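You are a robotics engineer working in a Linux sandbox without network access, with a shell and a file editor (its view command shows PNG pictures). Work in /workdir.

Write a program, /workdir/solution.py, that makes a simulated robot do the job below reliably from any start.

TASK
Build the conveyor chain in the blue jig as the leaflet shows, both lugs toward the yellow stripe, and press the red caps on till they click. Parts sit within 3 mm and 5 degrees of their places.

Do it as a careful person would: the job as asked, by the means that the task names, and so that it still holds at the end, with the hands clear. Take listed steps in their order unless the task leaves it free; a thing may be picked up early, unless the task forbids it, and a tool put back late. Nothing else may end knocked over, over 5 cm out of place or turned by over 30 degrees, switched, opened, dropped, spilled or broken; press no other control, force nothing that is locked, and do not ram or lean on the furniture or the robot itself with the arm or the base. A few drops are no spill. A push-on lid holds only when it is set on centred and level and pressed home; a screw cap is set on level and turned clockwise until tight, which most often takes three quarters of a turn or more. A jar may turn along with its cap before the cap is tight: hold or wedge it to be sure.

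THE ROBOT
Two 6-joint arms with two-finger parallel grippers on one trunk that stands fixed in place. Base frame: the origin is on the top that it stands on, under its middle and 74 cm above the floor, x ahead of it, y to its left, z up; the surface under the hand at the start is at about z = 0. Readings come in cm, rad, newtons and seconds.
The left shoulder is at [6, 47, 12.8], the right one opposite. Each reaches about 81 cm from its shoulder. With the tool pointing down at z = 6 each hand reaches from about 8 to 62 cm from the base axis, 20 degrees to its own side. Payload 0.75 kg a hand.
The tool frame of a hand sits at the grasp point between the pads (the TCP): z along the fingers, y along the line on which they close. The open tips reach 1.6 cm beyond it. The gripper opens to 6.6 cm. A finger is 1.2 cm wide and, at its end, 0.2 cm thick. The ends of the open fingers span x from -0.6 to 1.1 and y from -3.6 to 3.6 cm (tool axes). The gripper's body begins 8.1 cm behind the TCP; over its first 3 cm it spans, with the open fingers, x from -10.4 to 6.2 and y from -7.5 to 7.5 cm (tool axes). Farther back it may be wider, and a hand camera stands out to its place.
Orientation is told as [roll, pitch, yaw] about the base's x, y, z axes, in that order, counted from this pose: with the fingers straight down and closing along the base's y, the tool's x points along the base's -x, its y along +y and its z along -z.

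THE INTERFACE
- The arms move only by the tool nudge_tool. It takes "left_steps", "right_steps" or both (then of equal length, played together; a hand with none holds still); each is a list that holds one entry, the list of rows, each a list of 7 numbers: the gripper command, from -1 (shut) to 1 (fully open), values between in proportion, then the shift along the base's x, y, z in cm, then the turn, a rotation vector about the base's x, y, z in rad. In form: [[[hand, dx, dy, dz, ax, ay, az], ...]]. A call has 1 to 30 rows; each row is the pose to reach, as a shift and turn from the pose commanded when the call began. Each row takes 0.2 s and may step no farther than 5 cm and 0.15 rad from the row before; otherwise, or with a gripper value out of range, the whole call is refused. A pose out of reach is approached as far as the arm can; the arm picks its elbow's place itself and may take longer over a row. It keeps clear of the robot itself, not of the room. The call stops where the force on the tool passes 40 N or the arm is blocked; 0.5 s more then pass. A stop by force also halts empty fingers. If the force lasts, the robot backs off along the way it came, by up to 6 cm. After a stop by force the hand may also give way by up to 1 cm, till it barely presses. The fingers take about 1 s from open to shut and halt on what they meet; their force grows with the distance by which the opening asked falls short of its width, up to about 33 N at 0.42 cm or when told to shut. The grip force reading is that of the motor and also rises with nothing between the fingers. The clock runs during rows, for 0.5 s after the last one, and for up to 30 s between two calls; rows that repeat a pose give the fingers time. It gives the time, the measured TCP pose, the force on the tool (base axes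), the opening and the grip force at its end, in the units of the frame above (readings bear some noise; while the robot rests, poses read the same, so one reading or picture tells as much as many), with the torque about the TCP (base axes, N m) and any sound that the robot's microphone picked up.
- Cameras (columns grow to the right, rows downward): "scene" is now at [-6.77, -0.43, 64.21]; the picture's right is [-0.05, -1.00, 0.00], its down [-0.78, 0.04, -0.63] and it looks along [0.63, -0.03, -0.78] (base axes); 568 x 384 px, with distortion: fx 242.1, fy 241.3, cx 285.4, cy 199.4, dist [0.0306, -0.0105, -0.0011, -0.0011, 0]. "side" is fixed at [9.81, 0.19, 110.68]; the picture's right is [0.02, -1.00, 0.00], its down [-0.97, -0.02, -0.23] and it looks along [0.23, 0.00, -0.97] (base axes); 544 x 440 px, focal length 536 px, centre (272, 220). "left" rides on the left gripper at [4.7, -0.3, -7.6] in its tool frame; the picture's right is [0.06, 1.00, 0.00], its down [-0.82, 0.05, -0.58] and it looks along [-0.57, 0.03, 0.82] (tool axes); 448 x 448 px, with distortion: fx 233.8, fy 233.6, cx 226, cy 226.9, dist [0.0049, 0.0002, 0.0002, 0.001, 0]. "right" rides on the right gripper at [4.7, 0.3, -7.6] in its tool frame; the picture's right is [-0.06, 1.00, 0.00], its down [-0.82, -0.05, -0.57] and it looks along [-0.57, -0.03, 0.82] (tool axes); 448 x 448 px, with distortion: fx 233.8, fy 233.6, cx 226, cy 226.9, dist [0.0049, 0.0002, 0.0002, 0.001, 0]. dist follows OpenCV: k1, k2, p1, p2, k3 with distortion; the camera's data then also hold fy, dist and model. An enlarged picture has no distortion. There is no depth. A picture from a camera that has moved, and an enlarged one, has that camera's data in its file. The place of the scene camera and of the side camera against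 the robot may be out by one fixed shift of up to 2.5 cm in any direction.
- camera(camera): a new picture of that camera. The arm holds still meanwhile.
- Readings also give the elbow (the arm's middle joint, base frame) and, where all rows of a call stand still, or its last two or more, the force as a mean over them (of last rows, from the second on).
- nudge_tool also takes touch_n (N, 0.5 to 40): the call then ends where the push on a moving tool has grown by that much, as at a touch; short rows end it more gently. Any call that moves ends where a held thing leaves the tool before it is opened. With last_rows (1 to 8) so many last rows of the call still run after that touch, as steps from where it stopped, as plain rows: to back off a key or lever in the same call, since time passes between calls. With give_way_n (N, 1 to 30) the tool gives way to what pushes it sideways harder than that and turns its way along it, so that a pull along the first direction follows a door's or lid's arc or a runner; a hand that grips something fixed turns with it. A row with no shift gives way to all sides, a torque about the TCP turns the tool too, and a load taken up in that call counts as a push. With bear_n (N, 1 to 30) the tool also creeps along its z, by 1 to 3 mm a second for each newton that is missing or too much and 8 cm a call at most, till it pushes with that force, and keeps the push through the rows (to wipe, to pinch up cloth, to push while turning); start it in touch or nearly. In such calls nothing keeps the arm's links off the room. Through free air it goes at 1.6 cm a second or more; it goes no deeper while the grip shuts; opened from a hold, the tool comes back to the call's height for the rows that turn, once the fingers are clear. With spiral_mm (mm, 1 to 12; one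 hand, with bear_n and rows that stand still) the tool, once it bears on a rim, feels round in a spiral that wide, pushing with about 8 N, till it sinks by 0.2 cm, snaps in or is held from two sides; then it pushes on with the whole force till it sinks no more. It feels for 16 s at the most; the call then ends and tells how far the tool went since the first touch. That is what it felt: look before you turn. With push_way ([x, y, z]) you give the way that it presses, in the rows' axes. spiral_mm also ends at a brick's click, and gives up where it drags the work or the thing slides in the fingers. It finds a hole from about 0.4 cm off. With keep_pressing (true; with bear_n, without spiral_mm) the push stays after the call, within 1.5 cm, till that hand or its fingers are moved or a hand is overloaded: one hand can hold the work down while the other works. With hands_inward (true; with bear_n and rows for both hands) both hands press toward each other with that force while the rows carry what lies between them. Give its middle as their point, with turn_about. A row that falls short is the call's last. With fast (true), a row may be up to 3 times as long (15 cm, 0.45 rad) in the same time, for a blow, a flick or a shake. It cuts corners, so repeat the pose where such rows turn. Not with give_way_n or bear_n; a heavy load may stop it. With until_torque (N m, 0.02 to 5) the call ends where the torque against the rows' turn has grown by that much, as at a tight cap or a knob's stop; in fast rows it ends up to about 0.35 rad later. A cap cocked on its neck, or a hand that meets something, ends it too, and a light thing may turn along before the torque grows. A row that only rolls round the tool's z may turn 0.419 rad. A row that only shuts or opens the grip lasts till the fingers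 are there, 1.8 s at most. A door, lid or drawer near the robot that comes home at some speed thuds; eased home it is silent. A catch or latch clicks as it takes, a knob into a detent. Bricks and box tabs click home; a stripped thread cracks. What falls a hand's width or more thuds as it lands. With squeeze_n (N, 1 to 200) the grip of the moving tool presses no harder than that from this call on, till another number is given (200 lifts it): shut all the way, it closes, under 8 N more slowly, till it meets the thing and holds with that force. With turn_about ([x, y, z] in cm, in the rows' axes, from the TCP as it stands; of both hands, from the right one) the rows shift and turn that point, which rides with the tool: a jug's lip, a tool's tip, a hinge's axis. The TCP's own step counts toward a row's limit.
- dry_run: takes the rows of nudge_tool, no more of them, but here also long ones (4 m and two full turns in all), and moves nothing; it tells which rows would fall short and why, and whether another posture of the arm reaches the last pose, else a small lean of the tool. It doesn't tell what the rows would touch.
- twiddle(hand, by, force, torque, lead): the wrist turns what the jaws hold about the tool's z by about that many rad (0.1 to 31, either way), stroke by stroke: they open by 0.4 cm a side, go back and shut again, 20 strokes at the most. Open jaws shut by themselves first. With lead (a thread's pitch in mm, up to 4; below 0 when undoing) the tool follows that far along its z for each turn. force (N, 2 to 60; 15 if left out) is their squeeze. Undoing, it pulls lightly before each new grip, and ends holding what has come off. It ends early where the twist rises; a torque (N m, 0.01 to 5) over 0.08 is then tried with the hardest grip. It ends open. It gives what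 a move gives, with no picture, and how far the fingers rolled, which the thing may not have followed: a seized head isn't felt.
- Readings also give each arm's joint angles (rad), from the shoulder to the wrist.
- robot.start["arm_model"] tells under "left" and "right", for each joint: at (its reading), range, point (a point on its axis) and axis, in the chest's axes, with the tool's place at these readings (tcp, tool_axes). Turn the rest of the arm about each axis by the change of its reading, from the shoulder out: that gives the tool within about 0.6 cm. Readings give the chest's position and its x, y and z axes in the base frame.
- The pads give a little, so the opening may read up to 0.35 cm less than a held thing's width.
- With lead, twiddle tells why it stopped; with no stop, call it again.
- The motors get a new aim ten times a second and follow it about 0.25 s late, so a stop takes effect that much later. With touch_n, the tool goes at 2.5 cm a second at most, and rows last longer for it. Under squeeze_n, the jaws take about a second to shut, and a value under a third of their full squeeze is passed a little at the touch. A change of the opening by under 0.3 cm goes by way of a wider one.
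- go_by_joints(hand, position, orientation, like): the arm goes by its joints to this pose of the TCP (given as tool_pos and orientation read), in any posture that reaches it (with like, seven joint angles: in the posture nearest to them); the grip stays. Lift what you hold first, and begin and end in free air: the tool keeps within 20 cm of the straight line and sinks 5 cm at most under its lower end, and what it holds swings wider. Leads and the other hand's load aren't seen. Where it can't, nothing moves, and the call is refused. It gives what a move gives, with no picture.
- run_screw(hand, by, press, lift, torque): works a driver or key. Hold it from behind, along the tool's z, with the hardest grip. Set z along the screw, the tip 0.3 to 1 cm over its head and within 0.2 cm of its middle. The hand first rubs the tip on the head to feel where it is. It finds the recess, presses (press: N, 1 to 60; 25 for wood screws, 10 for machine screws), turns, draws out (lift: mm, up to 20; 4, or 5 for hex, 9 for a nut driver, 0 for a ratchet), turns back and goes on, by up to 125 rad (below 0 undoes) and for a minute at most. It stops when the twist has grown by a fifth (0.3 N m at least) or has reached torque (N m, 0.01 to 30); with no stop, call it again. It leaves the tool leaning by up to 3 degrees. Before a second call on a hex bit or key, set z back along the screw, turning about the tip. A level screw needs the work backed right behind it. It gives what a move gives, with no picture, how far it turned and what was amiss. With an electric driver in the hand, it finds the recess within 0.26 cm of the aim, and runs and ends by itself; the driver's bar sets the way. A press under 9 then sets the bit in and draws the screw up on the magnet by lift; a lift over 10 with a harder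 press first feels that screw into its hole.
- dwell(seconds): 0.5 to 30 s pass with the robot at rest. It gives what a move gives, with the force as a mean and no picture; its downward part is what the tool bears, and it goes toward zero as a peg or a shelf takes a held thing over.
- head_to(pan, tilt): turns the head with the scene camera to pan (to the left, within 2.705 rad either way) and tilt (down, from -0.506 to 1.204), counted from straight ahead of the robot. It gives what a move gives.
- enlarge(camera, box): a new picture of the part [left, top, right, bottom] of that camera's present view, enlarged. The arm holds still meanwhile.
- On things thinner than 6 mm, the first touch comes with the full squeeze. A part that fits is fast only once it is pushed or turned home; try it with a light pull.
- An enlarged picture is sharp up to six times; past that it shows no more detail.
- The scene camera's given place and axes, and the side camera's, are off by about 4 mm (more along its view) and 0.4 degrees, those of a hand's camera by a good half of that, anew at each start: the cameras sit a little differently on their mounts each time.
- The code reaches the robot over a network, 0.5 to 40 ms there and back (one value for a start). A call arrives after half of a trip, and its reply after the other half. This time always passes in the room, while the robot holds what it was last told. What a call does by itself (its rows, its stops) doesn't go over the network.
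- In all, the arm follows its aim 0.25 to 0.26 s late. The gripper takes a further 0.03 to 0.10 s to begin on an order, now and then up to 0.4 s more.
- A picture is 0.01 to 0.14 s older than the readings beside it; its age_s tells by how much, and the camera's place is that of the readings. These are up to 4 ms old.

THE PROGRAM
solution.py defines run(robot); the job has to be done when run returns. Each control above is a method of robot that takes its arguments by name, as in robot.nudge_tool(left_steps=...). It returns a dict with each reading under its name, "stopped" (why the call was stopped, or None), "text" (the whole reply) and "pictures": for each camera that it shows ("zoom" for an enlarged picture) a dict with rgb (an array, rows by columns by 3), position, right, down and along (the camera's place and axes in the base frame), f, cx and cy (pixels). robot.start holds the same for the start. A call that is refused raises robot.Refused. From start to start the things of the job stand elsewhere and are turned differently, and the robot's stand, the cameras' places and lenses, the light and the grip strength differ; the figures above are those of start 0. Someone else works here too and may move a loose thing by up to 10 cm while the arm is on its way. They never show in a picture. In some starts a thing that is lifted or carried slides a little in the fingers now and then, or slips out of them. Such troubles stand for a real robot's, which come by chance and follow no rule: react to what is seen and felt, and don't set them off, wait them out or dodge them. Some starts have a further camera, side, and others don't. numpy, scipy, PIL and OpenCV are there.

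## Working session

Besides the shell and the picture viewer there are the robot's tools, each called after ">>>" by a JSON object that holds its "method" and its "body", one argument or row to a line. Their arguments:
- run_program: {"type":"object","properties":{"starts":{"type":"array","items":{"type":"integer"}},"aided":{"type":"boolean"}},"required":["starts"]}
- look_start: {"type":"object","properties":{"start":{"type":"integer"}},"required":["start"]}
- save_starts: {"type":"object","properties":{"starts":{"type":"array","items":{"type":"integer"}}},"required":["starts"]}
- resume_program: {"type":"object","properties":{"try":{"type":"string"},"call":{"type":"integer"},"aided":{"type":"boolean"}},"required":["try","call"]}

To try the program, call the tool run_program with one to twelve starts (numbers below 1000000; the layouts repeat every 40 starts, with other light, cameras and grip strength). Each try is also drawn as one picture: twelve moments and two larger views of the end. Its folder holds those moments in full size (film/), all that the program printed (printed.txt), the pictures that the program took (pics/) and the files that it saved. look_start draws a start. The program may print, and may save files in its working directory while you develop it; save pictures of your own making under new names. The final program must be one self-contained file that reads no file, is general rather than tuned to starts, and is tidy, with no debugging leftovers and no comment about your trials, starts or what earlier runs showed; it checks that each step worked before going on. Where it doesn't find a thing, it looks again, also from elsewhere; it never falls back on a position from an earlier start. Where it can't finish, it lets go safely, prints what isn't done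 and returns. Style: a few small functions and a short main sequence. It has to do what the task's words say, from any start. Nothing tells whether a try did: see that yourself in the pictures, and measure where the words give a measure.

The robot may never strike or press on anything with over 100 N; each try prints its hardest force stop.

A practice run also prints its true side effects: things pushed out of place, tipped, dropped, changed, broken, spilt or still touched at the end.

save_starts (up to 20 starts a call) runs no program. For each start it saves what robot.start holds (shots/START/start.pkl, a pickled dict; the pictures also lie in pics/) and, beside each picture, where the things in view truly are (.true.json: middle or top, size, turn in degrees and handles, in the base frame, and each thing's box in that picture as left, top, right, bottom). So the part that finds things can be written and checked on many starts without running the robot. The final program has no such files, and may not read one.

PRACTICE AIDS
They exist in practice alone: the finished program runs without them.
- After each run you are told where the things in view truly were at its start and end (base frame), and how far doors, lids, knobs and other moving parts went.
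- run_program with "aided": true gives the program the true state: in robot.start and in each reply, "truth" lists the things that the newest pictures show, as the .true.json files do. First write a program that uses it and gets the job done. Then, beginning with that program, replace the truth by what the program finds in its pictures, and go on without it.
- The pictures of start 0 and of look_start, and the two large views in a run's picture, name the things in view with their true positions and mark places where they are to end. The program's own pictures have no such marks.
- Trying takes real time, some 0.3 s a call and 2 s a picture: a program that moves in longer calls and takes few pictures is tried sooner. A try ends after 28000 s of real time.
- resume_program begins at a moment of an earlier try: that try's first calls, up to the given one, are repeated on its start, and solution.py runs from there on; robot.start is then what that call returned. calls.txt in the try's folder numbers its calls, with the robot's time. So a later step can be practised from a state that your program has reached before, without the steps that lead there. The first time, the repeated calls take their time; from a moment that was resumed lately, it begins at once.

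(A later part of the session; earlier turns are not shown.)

```bash
cd /workdir && cat src/60* src/65* src/70* dev/wrap.py tools/build.py
```

```text
# ---------------------------------------------------------------- what is known of the bench

def behind(view, shape, place, margin=0.05):
    """A test for the points that a thing hides in a view."""
    back = inverse(place)
    return lambda points: shape.hides(apply(back, points), (back @ view.camera)[:3, 3], margin)


def either(*tests):
    return lambda points: np.any([test(points) for test in tests], axis=0)


def blocks(shape, place):
    """A shape's solids as obstacles: (pose, half sizes, rounding of the upright edges)."""
    posts = [(x, y, 0, 0, radius, bottom, top + 0.2, 0) for x, y, radius, bottom, top in shape.posts]
    return [(place @ shift(x, y, (bottom + top) / 2), (length, width, (top - bottom) / 2), rounding)
            for x, y, length, width, rounding, bottom, top, _ in shape.solids + posts]


class Obstacles:
    def __init__(self, boxes):
        places, sizes, roundings = zip(*boxes)
        self.backs = np.array([inverse(place) for place in places])
        self.sizes, self.roundings = np.array(sizes)[:, None], np.array(roundings)[:, None]

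    def distance(self, points):
        out = np.abs(points @ self.backs[:, :3, :3].transpose(0, 2, 1) + self.backs[:, None, :3, 3]) - self.sizes
        aside = np.hypot(*np.maximum(out[..., :2], 0).transpose(2, 0, 1)) + np.minimum(out[..., :2].max(2), 0) - self.roundings
        both = np.array([aside, out[..., 2]])
        return (np.hypot(*np.maximum(both, 0)) + np.minimum(both.max(0), 0)).min(0)


class Bench:
    """The jig, the parts built into it (in its frame) and the loose parts, as the scene camera places them."""

    def __init__(self, robot):
        self.robot, self.arms = robot, [Arm(robot, "left"), Arm(robot, "right")]
        self.jig = self.leaflet = None
        self.built, self.loose = [], []
        self.pegs = {seat: np.array([seat * PITCH, 0]) for seat in ROLLER.seats}

    def chain(self):
        shape = JIG
        for part in self.built:
            shape = shape.plus(part.kind.shape, part.pose)
        return shape

    def seat(self, kind, seat):
        """A part's place in the jig's frame, by the pins and posts as they were last seen."""
        if kind in ROUND:
            return shift(*self.pegs[seat], kind.level)
        first, last = self.pegs[seat - 0.5], self.pegs[seat + 0.5]
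        return shift(*(first + last) / 2, kind.level) @ turn("z", np.arctan2(*(last - first)[::-1]))

    def missing(self):
        have = [part.kind for part in self.built + self.loose]
        return [kind for kind in KINDS for _ in range(len(kind.seats) - have.count(kind))]

    def covered(self, view):
        """A test for the points that lie behind the jig or the leaflet in a view."""
        sheet = apply(self.leaflet, [(-21, 0, 0), (21, 0, 0), (21, 19, 33), (-21, 19, 33)]) - view.camera[:3, 3]
        normals = np.cross(sheet, np.roll(sheet, 1, axis=0))
        return either(behind(view, self.chain(), self.jig), lambda points: ((points - view.camera[:3, 3]) @ normals.T > 0).all(1))

    def obstacles(self, without=None):
        boxes = [(self.leaflet @ turn("x", -np.pi / 6) @ shift(0, 8, 19), (21, 8, 19), 0),
                 (self.leaflet @ shift(y=30), (100, 10, 100), 0), (self.jig @ shift(x=73), (10, 100, 100), 0),
                 (shift(), (0, 0, 3), 5.5), (shift(-1), (0, 0, 70), 4)]
        boxes += [(shift(*arm.shoulder[:2]), (0, 0, top), radius) for arm in self.arms for top, radius in ((2, 10.5), (8, 7), (20, 5))]
        boxes += blocks(self.chain(), self.jig)
        for part in self.loose:
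            if part is not without:
                boxes += blocks(part.kind.shape, part.pose)
        return Obstacles(boxes + self.rack)

    def survey(self):
        """Looks over the table till every part is accounted for."""
        self.loose = []
        for pan in (0.0, 0.25, -0.25):
            view = panorama(self.robot, pan)
            if self.jig is None:
                jig = find_jig(view)
                if jig is None:
                    continue
                self.lowered, self.jig = shift(z=-jig[2, 3]), shift(*jig[:2, 3]) @ turn("z", heading(jig))
            view.camera = self.lowered @ view.camera
            if self.leaflet is None:
                self.leaflet = find_leaflet(view, self.jig)
            self.loose += find_parts(view, self.missing(), self.loose, self.covered(view))
            if not self.missing():
                break
        if self.jig is None:
            raise Trouble("the jig was not found")
        self.rack = [(part.pose @ shift(x, 0, -0.7), (0.4, 4, 0.7), 0) for part in self.loose if part.kind is INNER_PLATE for x in (-2.3, 2.3)]
# ---------------------------------------------------------------- choosing how to hold a part

TILTS = np.radians([-25, -12, 0, 10, 20, 28, 35])
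CRUISE = 10.0
BODY = np.array(list(product((-4, 6.5), (-7.5, 0, 7.5), (9.7, 14))) + [(9, 0, 13), (0, 0, 22)])


@dataclass
class Grasp:
    cost: float
    arm: Arm
    tilt: float
    taken: float  # the hand's turn about the part where it is taken
    given: float  # and where it is set down


def width_of(kind):
    return {ROLLER: 3.4, CAP: 1.6, LUG_PLATE: 3.8}.get(kind, 2.8)


def hold(kind, angle, tilt):
    """The hand's pose in the frame of the part that it holds; a tilt brings the camera over the part."""
    if kind in ROUND:
        return turn("z", angle) @ shift(z=0.9 if kind is ROLLER else 0.75) @ turn("y", -tilt) @ shift(z=-0.5)
    middle = shift(y=0.5 if kind is LUG_PLATE else 0, z=0.02 + 0.52 * abs(np.sin(tilt)))
    return middle @ turn("z", angle) @ turn("y", -tilt)


def finger_points(opening):
    outline = np.array([(-0.55, 0.2, 0), (0.55, 0.2, 0), (-0.7, 0.45, 1.2), (0.85, 0.5, 1.2), (-0.85, 0.8, 2.6), (1.2, 0.85, 2.6),
                        (-1, 0.5, 3.8), (1.5, 0.5, 3.8), (-1.2, 1.5, 5), (1.9, 1.5, 5), (-1.5, 2.5, 8), (2.5, 2.5, 8)])
    outline[:, 1] += opening / 2
    return np.vstack([outline, outline * (1, -1, 1)])


def awkwardness(arm, hand, opening, obstacles):
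    """A cost that grows as a pose of the hand nears the joints' limits or an obstacle."""
    cost = 0.0
    for joints in arm.joints_for(hand), arm.joints_for(shift(z=max(2.0, CRUISE - hand[2, 3])) @ hand):
        room = np.minimum(joints - LOWEST, HIGHEST - joints)
        if room.min() < 0.1:
            return np.inf
        cost += 8 * (np.maximum((0, 0, 0.5, 0, 0.55, 0.3) - room, 0) ** 2).sum() + 0.5 * joints[3] ** 2
    fingers = obstacles.distance(apply(hand, finger_points(opening))).min()
    body = apply(hand, BODY)
    body = min(obstacles.distance(body).min(), body[:, 2].min())
    return cost + 4 * max(0.6 - fingers, 0) ** 2 + 0.3 * max(4 - body, 0) ** 2 + 20 * max(1 - body, 0)


def best_grasp(arms, kind, source, target, obstacles):
    """The least awkward way for one of the arms to take a part at the source and set it down at the target."""
    angles = np.arange(0, 2 * np.pi, np.pi / 12 if kind in ROUND else np.pi)
    grasps = []
    for arm, tilt in product(arms, TILTS):
        take, give = (np.array([awkwardness(arm, place @ hold(kind, angle, tilt), width_of(kind) + 0.8, obstacles) for angle in angles])
                      for place in (source, shift(z=0.6) @ target))
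        i, j = [(take + give).argmin()] * 2 if kind is LUG_PLATE else (take.argmin(), give.argmin())
        grasps.append(Grasp(take[i] + give[j] + (8 if kind is CAP else 3) * (tilt - 0.05) ** 2, arm, tilt, angles[i], angles[j]))
    return min(grasps, key=lambda grasp: grasp.cost)


def relay_place(bench, part, target, obstacles):
    """The free place on the table from which a part is best taken anew, and the cost of going by it."""
    spots = np.array(list(product(np.arange(12, 30, 2.0), np.arange(-14, 15, 2.0), [0.5])))
    need = 3.5 if part.kind in ROUND else 6.5
    crowding = np.maximum(need - obstacles.distance(spots), 0) ** 2 + 0.002 * spots[:, 1] ** 2 + 0.002 * (spots[:, 0] - 18) ** 2
    options = []
    for spot, angle in product(spots[np.argsort(crowding)[:4]], [0] if part.kind in ROUND else np.arange(0, 2 * np.pi, np.pi / 4)):
        place = shift(*spot[:2]) @ turn("z", angle)
        gap = obstacles.distance(apply(place, part.kind.shape.edges[::4, :3])).min()
        legs = (best_grasp(bench.arms, part.kind, *ends, obstacles).cost for ends in ((part.pose, place), (place, target)))
        options.append((sum(legs) + 2 * max(1.5 - gap, 0) ** 2, place))
    return min(options, key=lambda option: option[0])
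# ---------------------------------------------------------------- handling

def raised(hand, height=CRUISE):
    return shift(z=max(0, height - hand[2, 3])) @ hand


def travel(bench, arm, goal):
    """Goes up, across and down, by way of the open middle of the table if need be."""
    if arm.hand[2, 3] < CRUISE - 1.5:
        arm.move(raised(arm.hand), 1.5)
    obstacles = bench.obstacles()
    room = [obstacles.distance(apply(arm.hand_at(joints), np.vstack([BODY, finger_points(6)]))).min()
            for joints in [arm.joints, *arm.way(arm.hand, raised(goal), 3)]]
    if min(room) < min(2.5, room[0] - 0.3, room[-1] - 0.3):
        arm.move(shift(24, 20 * arm.sign, 13) @ turn("z", np.pi))
    arm.move(raised(goal))
    if goal[2, 3] < CRUISE - 0.5:
        arm.move(goal, 1.5)


def park(bench, but=None):
    for arm in bench.arms:
        if arm is not but and np.linalg.norm(difference(arm.home, arm.hand)[:3]) > 5:
            travel(bench, arm, arm.home)


def calibrate(bench, arm):
    """Lets an arm learn its errors from a few looks at the jig."""
    park(bench, but=arm)
    x, y = bench.jig[:2, 3]
    stations = [shift(x + dx, y + arm.sign * dy, z) @ turn("z", arm.sign * angle)
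                for dx, dy, z, angle in ((0, 15, 11, 1.7), (2, 14, 10, 3.1), (0, 15, 10, 4.6))]
    looks = []
    for station in stations:
        travel(bench, arm, station)
        looks.append((arm.joints, arm.look(apply(arm.hand, (1, 0, -4)), 9)))
    arm.check_mount([view for _, view in looks])
    supports = []
    for arm.joints, view in looks:
        view.camera = arm.hand @ arm.mount
        supports.append(arm.learn(view, JIG, bench.jig, 0, arm.screen(view)).support)
    if np.median(supports) < SURE:
        raise Trouble(f"the {arm.side} hand's camera does not see the jig")


def radius_of(kind):
    return {ROLLER: 1.7, CAP: 0.8}.get(kind, 4.55)


def pick(bench, part, grasp):
    """Takes a loose part and returns its pose in the hand."""
    arm, kind = grasp.arm, part.kind
    grip = hold(kind, grasp.taken, grasp.tilt)
    park(bench, but=arm)
    arm.opening = WIDEST
    travel(bench, arm, raised(part.pose @ grip, 8))
    view = arm.look(part.pose[:3, 3], radius_of(kind) + 3)
    hidden = either(arm.screen(view), behind(view, bench.chain(), bench.jig))
    found = arm.learn(view, kind.shape, part.pose, spread(0.4, 0.4, 0, 0, 0, 0 if kind in ROUND else 3), hidden)
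    if found.support < SURE:
        raise Trouble(f"the {kind.name} is not where it was")
    arm.opening = width_of(kind) + 1.2
    arm.settle(shift(z=2) @ found.pose @ grip, 0.2, 2)
    view = arm.look(found.pose[:3, 3], radius_of(kind) + 1.5)
    hidden = either(arm.screen(view), behind(view, bench.chain(), bench.jig))
    found = fit(view, kind.shape, found.pose, spread(0.15, 0.15, 0.15, 0.4, 0.4, 0.5), hidden=hidden)
    if found.support < SURE:
        raise Trouble(f"the {kind.name} is not where it was")
    arm.settle(shift(z=0.6) @ found.pose @ grip, 0.12, 3)
    arm.move(shift(z=0 if kind in ROUND else -0.15) @ found.pose @ grip, 0.4, free=kind in ROUND)
    arm.grip(0)
    if abs(arm.width - width_of(kind) + 0.15) > 0.35:
        raise Trouble(f"the fingers missed the {kind.name}")
    in_hand = inverse(arm.hand) @ found.pose
    in_hand[1, 3] = inverse(grip)[1, 3]
    return in_hand


def see_held(arm, view, kind, in_hand):
    found = fit(view, kind.shape, arm.hand @ in_hand, spread(0.25, 0.08, 0.2, 1, 3, 1.5), arm.hand, arm.screen(view))
    if found.support < SURE - 0.1:
        raise Trouble(f"the {kind.name} is not seen in the hand")
    return inverse(arm.hand) @ found.pose


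def insert(bench, kind, seat, grasp, in_hand):
    arm, chain = grasp.arm, bench.chain()
    place = bench.seat(kind, seat) @ turn("z", grasp.given - grasp.taken)
    travel(bench, arm, bench.jig @ raised(place, 7.5) @ inverse(in_hand))
    jig = None
    for look in range(4):
        view = arm.look(apply(arm.hand, (0.7, 0, -0.5)), 6.5)
        in_hand = see_held(arm, view, kind, in_hand)
        hidden = either(arm.screen(view), behind(view, kind.shape, arm.hand @ in_hand))
        if jig is None:
            found = arm.learn(view, chain, bench.jig, 0, hidden)
        else:
            found = fit(view, chain, jig, spread(0.15, 0.15, 0.15, 0.4, 0.4, 0.4), jig @ place, hidden)
        if found.support < SURE - 0.1:
            raise Trouble("the jig is not seen")
        jig = found.pose
        hover = jig @ raised(place, kind.entry + 0.45) @ inverse(in_hand)
        miss = difference(hover, arm.hand)
        arm.settle(hover, 0.08 if look else 0.2)
        if np.linalg.norm(miss[:3]) < 0.4:
            break
    for depth in (kind.entry - 0.5, kind.level - 0.4):
        arm.move(jig @ shift(z=depth - kind.level) @ place @ inverse(in_hand), 0.4, free=False)
        note('rel', untwist(inverse(jig @ place) @ arm.hand @ in_hand) * [1, 1, 1, 57, 57, 57])
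    if kind is CAP:
        goal = arm.joints_for(jig @ place @ inverse(in_hand))
        for force in (5, 10, 15, 20, 25):
            aim = goal + arm.jacobian()[2] * -force / STIFFNESS
            reply = arm.play(np.linspace(arm.aim, aim, 4)[1:], free=False)
            note('press', force, untwist(inverse(jig @ place) @ arm.hand @ in_hand) * [1, 1, 1, 57, 57, 57])
            if "click" in reply["text"]:
                break
        arm.play(np.linspace(arm.aim, arm.joints, 5)[1:], free=False)
    arm.look(apply(arm.hand, (0.7, 0, -0.5)), 6.5)
    arm.aim = arm.joints
    arm.grip(width_of(kind) + 0.9)
    arm.move(shift(z=2.5) @ arm.hand, 0.8)
    view = arm.look((jig @ place)[:3, 3], 7)
    hidden = either(arm.screen(view), behind(view, kind.shape, jig @ place))
    jig = fit(view, chain, jig, spread(0.15, 0.15, 0.15, 0.4, 0.4, 0.4), jig @ place, hidden).pose
    place = bench.seat(kind, seat)
    found = fit(view, kind.shape, jig @ place, spread(0.1, 0.1, 0.2, 1.5, 1.5, 1), hidden=either(arm.screen(view), behind(view, chain, jig, -0.03)))
    note('SEATED', kind.name, seat, untwist(inverse(jig @ shift(seat * PITCH, 0, kind.level)) @ found.pose) * [1, 1, 1, 57, 57, 57], found.support)
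    if kind in (PIN_LINK, BUSH_LINK):
        for end in (-0.5, 0.5):
            if abs(seat + end) < 2:
                bench.pegs[seat + end] = apply(inverse(jig) @ found.pose, (end * PITCH, 0, 0))[:2]
    bench.built.append(Part(kind, bench.seat(kind, seat)))


def run(robot):
    bench = Bench(robot)
    for arm in bench.arms:
        arm.move(arm.home)
    bench.survey()
    for arm in bench.arms[::-1]:
        calibrate(bench, arm)
    for kind in KINDS:
        parts = sorted((part for part in bench.loose if part.kind is kind), key=lambda part: (inverse(bench.jig) @ part.pose)[0, 3])
        for part, seat in zip(parts, sorted(kind.seats)):
            grasp = best_grasp(bench.arms, kind, part.pose, bench.jig @ bench.seat(kind, seat), bench.obstacles(part))
            note('PART', kind.name, seat, part.pose[:3, 3], grasp.arm.side, grasp.cost, np.degrees([grasp.tilt, grasp.taken, grasp.given]))
            in_hand = pick(bench, part, grasp)
            bench.loose.remove(part)
            insert(bench, kind, seat, grasp, in_hand)


# ================================================================ development wrapper
import pickle, traceback, sys, time as _time
np.set_printoptions(suppress=True, linewidth=200, precision=2)
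_OUT, _REPLIES, _SHOTS = [], [], []
_STATE = dict(time=0.0)


def note(*items):
    _OUT.append(f"{len(_REPLIES):4d} " + " ".join(f"{i:.2f}" if isinstance(i, float) else str(i) for i in items))


class _Recorder:
    def __init__(self, robot):
        self._robot, self.start, self.Refused = robot, robot.start, robot.Refused

    def __getattr__(self, name):
        def call(**options):
            reply = getattr(self._robot, name)(**options)
            kept = dict(reply, pictures={k: dict(p, rgb=None) for k, p in reply.get("pictures", {}).items()})
            _REPLIES.append((name, options, kept))
            return reply
        return call


_fit, _play, _look, _run = fit, Arm.play, Arm.look, run


def fit(view, shape, guess, covariance, pivot=None, hidden=None):
    found = _fit(view, shape, guess, covariance, pivot, hidden)
    if hasattr(view, "marks"):
        edges = Fitter(view, shape, found.pose, np.eye(6), hidden=hidden).visible(np.zeros(6))
        view.marks.append(view.pixels(apply(found.pose, edges[:, :3])).astype(np.float32))
        note("   fit", sys._getframe(1).f_code.co_name, len(edges), float(found.support), found.offset * [1, 1, 1, 57, 57, 57], "z", float(found.pose[2, 3]))
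    return found


def _logged_look(self, *arguments):
    view = _look(self, *arguments)
    view.marks = []
    _SHOTS.append((len(_REPLIES), view.marks))
    return view


def _logged_play(self, postures, *arguments, **options):
    try:
        return _play(self, postures, *arguments, **options)
    finally:
        r = _REPLIES[-1][2]
        caller = sys._getframe(1)
        goal = caller.f_locals.get("goal")
        miss = difference(self.hand, goal) * [1, 1, 1, 57, 57, 57] if getattr(goal, "shape", 0) == (4, 4) else ""
        extra = [l for l in r["text"].split("\n") if not l.startswith(("time", "left_", "right_", "chest", "head pan", "left joints", "right joints"))]
        note("     ", self.side[0], caller.f_code.co_name, r.get("time"), self.hand[:3, 3], miss, "w", self.width, "F", r.get(self.side + "_contact_force"), *extra)


Arm.look, Arm.play = _logged_look, _logged_play


def run(robot):
    try:
        _run(_Recorder(robot))
    except Exception:
        note(traceback.format_exc())
        print(traceback.format_exc()[-300:])
    finally:
        open("out.txt", "w").write("\n".join(_OUT) + "\n")
        pickle.dump((robot.start, _REPLIES, _SHOTS), open("log.pkl", "wb"))
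import glob,sys
s='\n\n'.join(open(f).read() for f in sorted(glob.glob('/workdir/src/*.py')))
if 'final' not in sys.argv:
    s+=open('/workdir/dev/wrap.py').read()
    for extra in sys.argv[1:]: s+='\n'+open(extra).read()
open('/workdir/solution.py','w').write(s); compile(s,'solution.py','exec'); print(s.count('\n'),'lines')
```

```bash
cd /workdir; cat tools/o.sh; cat tools/sh.py; cat dev/x1.py; cat dev/lib.py
```

```text
#!/bin/bash
# o.sh RUN first last : log lines of these calls
awk -v a=$2 -v b=$3 '$1+0>=a && $1+0<=b' $(ls -d /workdir/runs/*$1 | tail -1)/out.txt | sed 's/  */ /g; s/\[ /[/g; s/\b0\././g; s/,//g' | cut -c1-${4:-170}
"""sh.py RUN first last [cols scale raw] | RUN a,b,c 0: hand pictures with the fitted edges -> view/a.png"""
import sys,pickle,glob,cv2,numpy as np
sys.path.insert(0,'/workdir/tools'); from lm import grid
def shots(run,pick,raw=False,gamma=.8):
    d=sorted(glob.glob(f'/workdir/runs/*{run}'))[-1]; _,R,S=pickle.load(open(d+'/log.pkl','rb')); F=dict(zip([i+1 for i,r in enumerate(R) if r[0]=='enlarge'][::-1],sorted(glob.glob(d+'/pics/*zoom.png'),key=lambda f:-int(f.split('/')[-1].split('_')[0])))); ims=[];lab=[]
    for n,marks in S:
        if pick(n):
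            im=(255*(cv2.imread(F[n])[...,::-1]/255.)**gamma).astype(np.uint8).copy()
            for m,c in zip([] if raw else marks[-4:],[(0,255,0),(255,0,255),(0,255,255),(255,128,0)]):
                for u,v in m: cv2.circle(im,(int(u*16),int(v*16)),8,c,-1,cv2.LINE_AA,4)
            ims.append(im);lab.append(f'{run} {n}')
    return ims,lab
if __name__=='__main__':
    a=sys.argv; L=eval(a[2]+',')
    ims,lab=shots(a[1],(lambda n:n in L) if a[3]=='0' else (lambda n:L[0]<=n<=int(a[3])),len(a)>6)
    grid(ims,'/workdir/view/a.png',int(a[4]) if len(a)>4 else 4,float(a[5]) if len(a)>5 else 1,lab)
def _run(robot):
    arm = Arm(robot, "left")
    arm.aim = arm.joints - [0, .014, .008, 0, 0, 0]
    Arm(robot, "right").move(shift(22, -38, 23) @ turn("z", np.pi))
    def step(d, n, hold, tag, **o):
        q = arm.joints; d = np.array(d) / 1000
        r = arm.play([arm.aim + d * min(k, n) / n for k in range(1, n + 1 + hold)], free=False, **o)
        note('X', tag, n, hold, 'dc', *['%4d' % v for v in 1000 * d], 'dq', *['%5.1f' % v for v in 1000 * (arm.joints - q)], 'lag', *['%5.1f' % v for v in 1000 * (arm.aim - arm.joints)], r['left_contact_force'])
    top = arm.joints_for(shift(33, 8, 14) @ turn("z", 1.6))
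    arm.play(np.linspace(arm.aim, top, 25), free=False)
    for rep in range(3):
        for tag, d, n, hold in (('ik', [0, 10, 9, 0, -19, 0], 1, 0), ('ik', [0, 10, 9, 0, -19, 0], 5, 0), ('sh', [0, 14, 0, 0, -5, 0], 1, 0), ('sh', [0, 14, 0, 0, -5, 0], 5, 0)):
            step(1000 * (top - arm.aim), 3, 0, 'up')
            step([0, 60, 40, 0, -70, 0], 3, 0, 'dn')
            step([0] * 6, 1, 0, '00')
            step(d, n, hold, tag); step(d, n, hold, tag)
            step([0] * 6, 1, 4, '00')
    for j in (4, 3, 0):
        for d in (5, 5, 5, -5, -5, -5, 3, 3, 3, -3, -3, -3):
            step(np.eye(6)[j] * d, 1, 0, 'w%d' % j)
import glob,sys,pickle,time,json,os
for f in sorted(glob.glob('/workdir/src/*.py')): exec(compile(open(f).read(),f,'exec'))
sys.path.insert(0,'/workdir/tools'); from lm import grid; from truth import things
np.set_printoptions(suppress=True,linewidth=200,precision=2)
def draw(view,shape,T,img=None,col=(0,255,0),k=2,hidden=None,gamma=1):
    if img is None: img=cv2.resize((255*(view.rgb/255.)**gamma).astype(np.uint8),None,fx=k,fy=k,interpolation=cv2.INTER_CUBIC)
    E=Fitter(view,shape,T,np.eye(6),hidden=hidden).visible(np.zeros(6))
    for u,v in (view.pixels(apply(T,E[:,:3]))+0.5)*k-0.5: cv2.circle(img,(int(u*16),int(v*16)),10,col,-1,cv2.LINE_AA,4)
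    return img
def pic_view(p):
    return View(p['rgb'],p['f'],(p['cx']-.5,p['cy']-.5),pose(p['position'],Rotation.from_matrix(np.c_[p['right'],p['down'],p['along']]).as_matrix()))
```

```bash
cd /workdir && ls runs | tail -20; ls runs/008_start0; bash tools/o.sh 008_start0 40 130 170
```

```text
002_start0
003_start0
004_start0
004_start1
005_start0
006_start0
006_start5
006_start6
007_start0
007_start1
007_start12
007_start17
007_start18
007_start19
007_start3
007_start7
007_start8
008_start0
008_start17
009_start0
calls.txt
film
film.png
log.pkl
out.txt
pics
printed.txt
solution.py
 40 l move 54.80 [36.35 10.49 1.98] [-.03 .29 -.09 .11 -.16 .07] w 2.73 F [1.3 -1.3 1.2]
 41 l move 55.70 [36.15 10.6 1.65] [-.23 .41 -.41 .76 .67 .17] w 2.73 F [-4.4 6.5 -.2]
 42 l move 56.60 [36.53 10.2 2. ] [.15 . -.06 .11 -.11 .02] w 2.73 F [.9 -2.1 -3.6]
 43 fit see_held 250 .82 [.01 -. .01 -.06 -.22 .04] z 2.04
 43 fit insert 298 .78 [.03 .01 -.04 -.22 -.22 . ] z -.06
 44 l move 57.70 [36.43 10.12 2.01] [.04 -.05 -. -.11 .03 .11] w 2.73 F [1.8 -2.6 -2.1]
 45 l move 59.10 [36.52 9.99 1.55] [.12 -.18 .48 -.53 -.4 .02] w 2.73 F [-3.5 2.2 6.1]
 45 rel [.18 .12 .38 .41 -.53 .02]
 46 l move 60.40 [36.51 9.98 1.52] [.11 -.2 .75 -.53 -.4 .02] w 2.73 F [-.9 .2 11.0]
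 46 rel [.19 .11 .35 .41 -.53 .02]
 48 l grip 61.60 [36.82 10. 1.26] w 3.71 F [.0 -.9 7.6]
 49 l move 63.10 [36.52 10.42 2.26] [-.3 .41 -1.49 1.31 1.02 -.11] w 3.74 F [-.6 -.4 -3.4]
 50 fit insert 495 .77 [-.02 .01 .03 -.15 .18 -.1 ] z -.05
 50 fit insert 315 .86 [.21 .1 .28 .31 -2.41 .19] z 1.51
 50 SEATED pin link -1 [.21 .1 .28 .31 -2.41 .19] .86
 50 PART pin link 1 [26.79 6.38 -. ] left .23 [-12. . 180.]
 51 l move 65.20 [36.68 10.32 9.87] [.16 -.1 -.13 .02 -.26 -.05] w 6.59 F [.6 .3 -3.2]
 52 l move 70.20 [27.05 6.31 10.66] [.26 -.07 .66 1.39 2.64 -.56] w 6.59 F [4.0 -6.5 1.4]
 53 l move 71.30 [26.84 6.45 8.07] [.05 .08 .07 .4 -.13 -.25] w 6.59 F [3.8 -7.1 -.5]
 54 fit learn 348 .79 [.49 -.22 -.2 -.38 -1.14 -.38] z -.20
 55 l move 73.20 [27.16 6.37 1.75] [-.06 .14 -.19 .07 -.06 -.08] w 4.02 F [.8 -1.9 2.3]
 56 fit pick 316 .80 [.08 -.02 -.04 .15 .08 .03] z -.23
 57 l move 74.20 [26.97 6.47 .39] [-.23 .17 -.11 -.16 .11 -.22] w 4.02 F [-1.1 -2.2 2.9]
 58 l move 75.20 [27. 6.67 .01] [-.2 .37 -.49 .61 .23 -.11] w 4.02 F [-2.1 5.2 .6]
 59 l move 76.10 [27.13 6.38 .44] [-.07 .08 -.06 .49 .18 .13] w 4.02 F [-.4 1.0 -2.7]
 60 l move 77.20 [27.22 5.98 -.03] [.02 -.32 .22 -.76 -.16 -.06] w 4.02 F [.0 -2.3 2.1]
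 61 l grip 78.40 [27.36 6.08 -.04] w 2.73 F [.7 -1.9 4.8]
 62 l move 80.50 [27.41 5.94 9.76] [.04 -.14 -.24 .12 .14 .29] w 2.73 F [.5 -.6 -4.5]
 63 l move 82.50 [35.93 -3.05 9.6 ] [-.12 -.28 -.4 -.11 2.2 .01] w 2.73 F [-8.5 10.8 -3.7]
 64 l move 83.60 [36.45 -2.74 6.64] [.4 .02 -1.05 .45 .53 -.34] w 2.73 F [8.7 -12.7 -.5]
 65 fit see_held 286 .75 [.02 -.01 .04 .36 .3 .09] z 6.49
 65 fit learn 324 .82 [.46 -.15 .03 -.68 .04 .02] z -.05
 66 l move 85.10 [36.42 -2.7 2.6 ] [.09 .2 .33 -.35 -.3 -.02] w 2.73 F [1.1 -1.8 1.5]
 67 l move 86.00 [36.19 -2.6 1.81] [-.13 .29 -.46 .51 .06 -.3 ] w 2.73 F [-6.0 9.1 -1.1]
 68 l move 87.00 [36.36 -2.85 2.32] [.03 .04 .06 .24 .04 .13] w 2.73 F [-5.5 8.6 -1.9]
 69 fit see_held 285 .79 [.04 . .04 .02 -.11 -.04] z 2.20
 69 fit insert 369 .78 [.12 -. -.03 -.03 .13 .03] z -.10
 70 l move 88.10 [36.35 -3.05 2.05] [.01 -.23 -.15 -.23 . .05] w 2.73 F [7.2 -10.4 -2.2]
 71 l move 89.00 [36.21 -2.81 2.13] [-.12 .01 -.07 .06 -.01 .05] w 2.73 F [5.1 -6.8 -2.6]
 72 l move 90.00 [36.17 -2.74 2.14] [-.17 .07 -.06 .24 .21 . ] w 2.73 F [-4.2 4.5 .3]
 73 l move 90.90 [36.28 -2.83 2.38] [-.05 -.01 .18 .06 -.05 -.26] w 2.73 F [-6.1 8.2 -1.8]
 74 l move 92.20 [36.34 -3.13 1.76] [.01 -.3 .5 -.82 -.27 -.3 ] w 2.73 F [.8 -1.0 2.0]
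 74 rel [-.31 -.02 .4 -.28 .81 -.3 ]
 75 l move 93.60 [36.35 -3.13 1.67] [.02 -.3 .71 -.88 -.33 -.18] w 2.73 F [-1.4 1.8 3.5]
 75 rel [-.31 -.02 .3 -.34 .87 -.18]
 77 l grip 94.80 [36.38 -3.1 1.51] w 3.71 F [-.4 -.7 2.3]
 78 l move 96.30 [36.29 -2.6 2.48] [-.1 .49 -1.53 1.71 .67 .08] w 3.71 F [-.3 -.1 -2.9]
 79 fit insert 613 .76 [-.01 -. . -.01 -.01 -.02] z -.10
 79 fit insert 315 .78 [.39 .04 .22 .1 -2.78 -.36] z 1.46
 79 SEATED pin link 1 [.39 .04 .22 .1 -2.78 -.36] .78
 79 PART bush link -2 [57.88 30.17 -. ] left .38 [-12. . .]
 80 l move 98.40 [36.49 -2.72 10.04] [.2 -.12 .04 -. -.36 -.02] w 6.59 F [-.2 -.3 -4.2]
 81 l move 101.50 [58.05 30.45 10.71] [.17 .28 .71 1.18 -.51 .39] w 6.59 F [-10.3 3.3 -1.9]
 82 l move 102.70 [58.17 29.99 8.51] [.28 -.18 .51 -.04 -.94 .49] w 6.59 F [1.3 -1.1 2.1]
 83 fit learn 350 .71 [.17 .37 -.26 .14 -.78 -.23] z -.27
 84 l move 104.50 [58.07 30.42 1.98] [.01 -.03 .08 -.11 -.21 -.12] w 4.02 F [1.7 -.5 3.3]
 85 fit pick 315 .76 [.1 . .01 .3 .07 .02] z -.22
 86 l move 105.60 [57.86 30.37 .5 ] [-.11 -.13 -. -.06 .04 -.35] w 4.02 F [2.4 -.8 2.3]
 87 l move 106.50 [57.75 30.55 .36] [-.21 .05 -.15 .33 .28 -.46] w 4.02 F [-3.6 .7 1.3]
 88 l move 107.50 [57.93 30.51 .43] [-.03 .01 -.07 .05 -.03 .14] w 4.02 F [-7.0 1.8 .0]
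 89 l move 108.60 [58.11 30.35 -.11] [.14 -.15 .14 -.45 -.54 .16] w 4.02 F [-.1 -1.0 2.5]
 90 l grip 109.90 [57.99 30.23 -.12] w 2.77 F [-4.2 .7 3.9]
 91 l move 112.10 [58.21 30.14 9.59] [.22 -.08 -.41 .01 .31 .17] w 2.77 F [5.2 -2.1 -2.7]
 92 l move 116.40 [36.72 16.78 11.03] [.32 .32 1.03 4.31 1.57 .02] w 2.77 F [-5.7 6.6 -2.9]
 93 l move 117.80 [36.39 16.21 7.09] [-.01 -.25 -.52 .67 .52 .11] w 2.77 F [6.1 -7.4 -2.0]
 94 fit see_held 281 .76 [.06 -. .02 .58 .54 .3 ] z 6.99
 94 fit learn 235 .76 [-.16 .06 .07 .39 .61 .14] z -.01
 95 l move 118.90 [36.38 16.53 6.38] [.06 . .02 -.15 -.38 .53] w 2.77 F [5.8 -6.5 -2.1]
 96 fit see_held 282 .75 [-. .01 .01 .19 .03 .04] z 6.29
 96 fit insert 224 .75 [-.13 .02 -.02 -.03 -.13 -.06] z -.00
 97 l move 119.90 [36.27 16.66 6.25] [-.06 -.02 -.08 .02 .07 .07] w 2.77 F [4.8 -5.4 -.5]
 98 l move 121.30 [36.28 16.72 5.4 ] [-.04 .04 .02 -.22 .04 -.1 ] w 2.77 F [.0 -1.2 .8]
 98 rel [-.04 -.04 3.62 -.04 -.22 -.1 ]
 99 l move 124.20 [36.3 16.72 1.83] [.02 .03 .45 -.25 .04 -.45] w 2.77 F [.2 -1.6 10.1]
 99 rel [-.03 .01 .05 -.04 -.25 -.45]
 101 l grip 125.40 [36.08 16.71 1.85] w 3.59 F [-1.1 -1.5 12.2]
 102 l move 126.90 [35.83 17.13 3.42] [-.25 .42 -.93 .95 .56 .32] w 3.67 F [1.1 -1.6 -2.9]
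 103 fit insert 363 .66 [.01 .02 . .23 .09 .06] z -.02
 103 fit insert 291 .72 [-.09 -.07 .1 -.11 .17 -1.4 ] z 1.79
 103 SEATED bush link -2 [.02 -.02 .1 -.11 .17 -.59] .72
 103 PART bush link 0 [45.48 9.3 -. ] left .03 [. . .]
 104 l move 128.80 [35.88 17. 9.81] [.05 -.13 -.19 -.06 .11 .42] w 6.55 F [-.4 .4 -4.3]
 105 l move 134.00 [45.34 9.22 9.74] [-.13 -.08 -.26 1.71 3.63 -.02] w 6.55 F [-7.9 8.0 -2.1]
 106 l move 135.10 [45.79 9.31 6.94] [.32 .02 -1.06 .28 .65 .15] w 6.55 F [11.2 -9.8 .6]
 107 fit learn 351 .72 [.4 .05 -.19 .01 -.38 -.02] z -.19
 108 l move 136.80 [45.8 9.48 2.1 ] [-.05 .14 .25 -.35 -.1 .15] w 3.98 F [.4 -1.3 2.4]
 109 fit pick 345 .70 [.1 -.04 -. .11 .2 -.03] z -.17
 110 l move 138.00 [45.71 9.62 .14] [-.12 .19 -.31 .25 .08 -.07] w 3.98 F [1.2 -1.2 2.2]
 111 l move 138.90 [45.54 9.66 .03] [-.29 .23 -.42 .48 .65 .05] w 3.98 F [-8.5 6.3 -.2]
 112 l move 139.90 [45.97 9.45 .45] [.13 .01 -.01 .08 -.38 -.16] w 3.98 F [-2.4 2.8 -1.5]
 113 l move 141.00 [45.98 9.35 -.19] [.15 -.09 .11 -.26 -.19 -.09] w 3.94 F [2.1 -.6 4.5]
 114 l grip 142.30 [45.58 9.01 -.21] w 2.77 F [3.0 -3.7 7.0]
 115 l move 144.50 [45.8 8.96 9.54] [.22 -.05 -.46 .62 .34 -.07] w 2.77 F [-1.6 2.4 -5.1]
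 116 l move 149.40 [36.55 3.74 10.54] [.3 .02 .54 4.26 1.16 -.22] w 2.77 F [9.2 -12.7 .9]
 117 l move 150.80 [35.88 3.68 7.54] [-.37 -.04 .08 .31 .32 .02] w 2.77 F [6.8 -10.3 -.2]
 118 fit see_held 287 .79 [.01 . .02 .64 .47 -.36] z 7.60
 118 fit learn 613 .78 [.09 .09 .09 .45 -.06 -.02] z .09
 119 l move 151.90 [36.17 3.69 6.48] [-.14 -.08 .26 -.44 -.34 .06] w 2.77 F [1.7 -1.0 2.0]
 120 fit see_held 287 .80 [-.01 . -.01 .1 .05 . ] z 6.53
 120 fit insert 598 .76 [-.02 .02 -.01 .15 -.22 -.02] z .07
 121 l move 153.10 [36.16 3.91 5.97] [-.16 .11 -.25 .37 .33 . ] w 2.77 F [-3.8 3.2 .0]
 122 l move 154.10 [36.23 3.81 5.98] [-.08 .02 -.23 .19 .12 -.22] w 2.77 F [1.4 -1.9 -3.0]
 123 l move 155.00 [36.24 3.86 6.02] [-.08 .07 -.19 .2 .23 -.11] w 2.77 F [-1.1 -1.0 -4.7]
 124 l move 155.90 [36.33 3.82 6.25] [.02 .02 .03 .08 .06 .02] w 2.77 F [-1.4 .8 -4.8]
 125 l move 157.30 [36.5 3.6 5.83] [.18 -.2 .56 -.76 -.52 .05] w 2.77 F [.8 -1.9 6.0]
 125 rel [.19 .19 4.17 .54 -.75 .06]
 126 l move 160.40 [36.8 3.92 1.68] [.47 .1 .42 -.63 -.65 .27] w .39 F [2.8 -1.8 3.9]
 126 rel [-.12 .47 .02 .66 -.61 .27]
 128 l grip 161.80 [36.98 3.98 1.71] w 3.67 F [.8 1.7 3.5]
 129 l move 163.40 [36.59 4.37 3.08] [-.39 .39 -1.13 1.26 1.18 -.01] w 3.67 F [1.3 .0 -4.1]
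 130 fit insert 745 .58 [-.27 .01 -.04 .27 -.4 .03] z .03
 130 fit insert 293 .23 [-.02 -.05 .15 -.43 1.9 1.4 ] z 1.84
 130 SEATED bush link 0 [.28 .04 .15 -.42 1.9 .9 ] .23
 130 PART bush link 2 [44.65 .41 . ] right 1.52 [20. . 180.]
```

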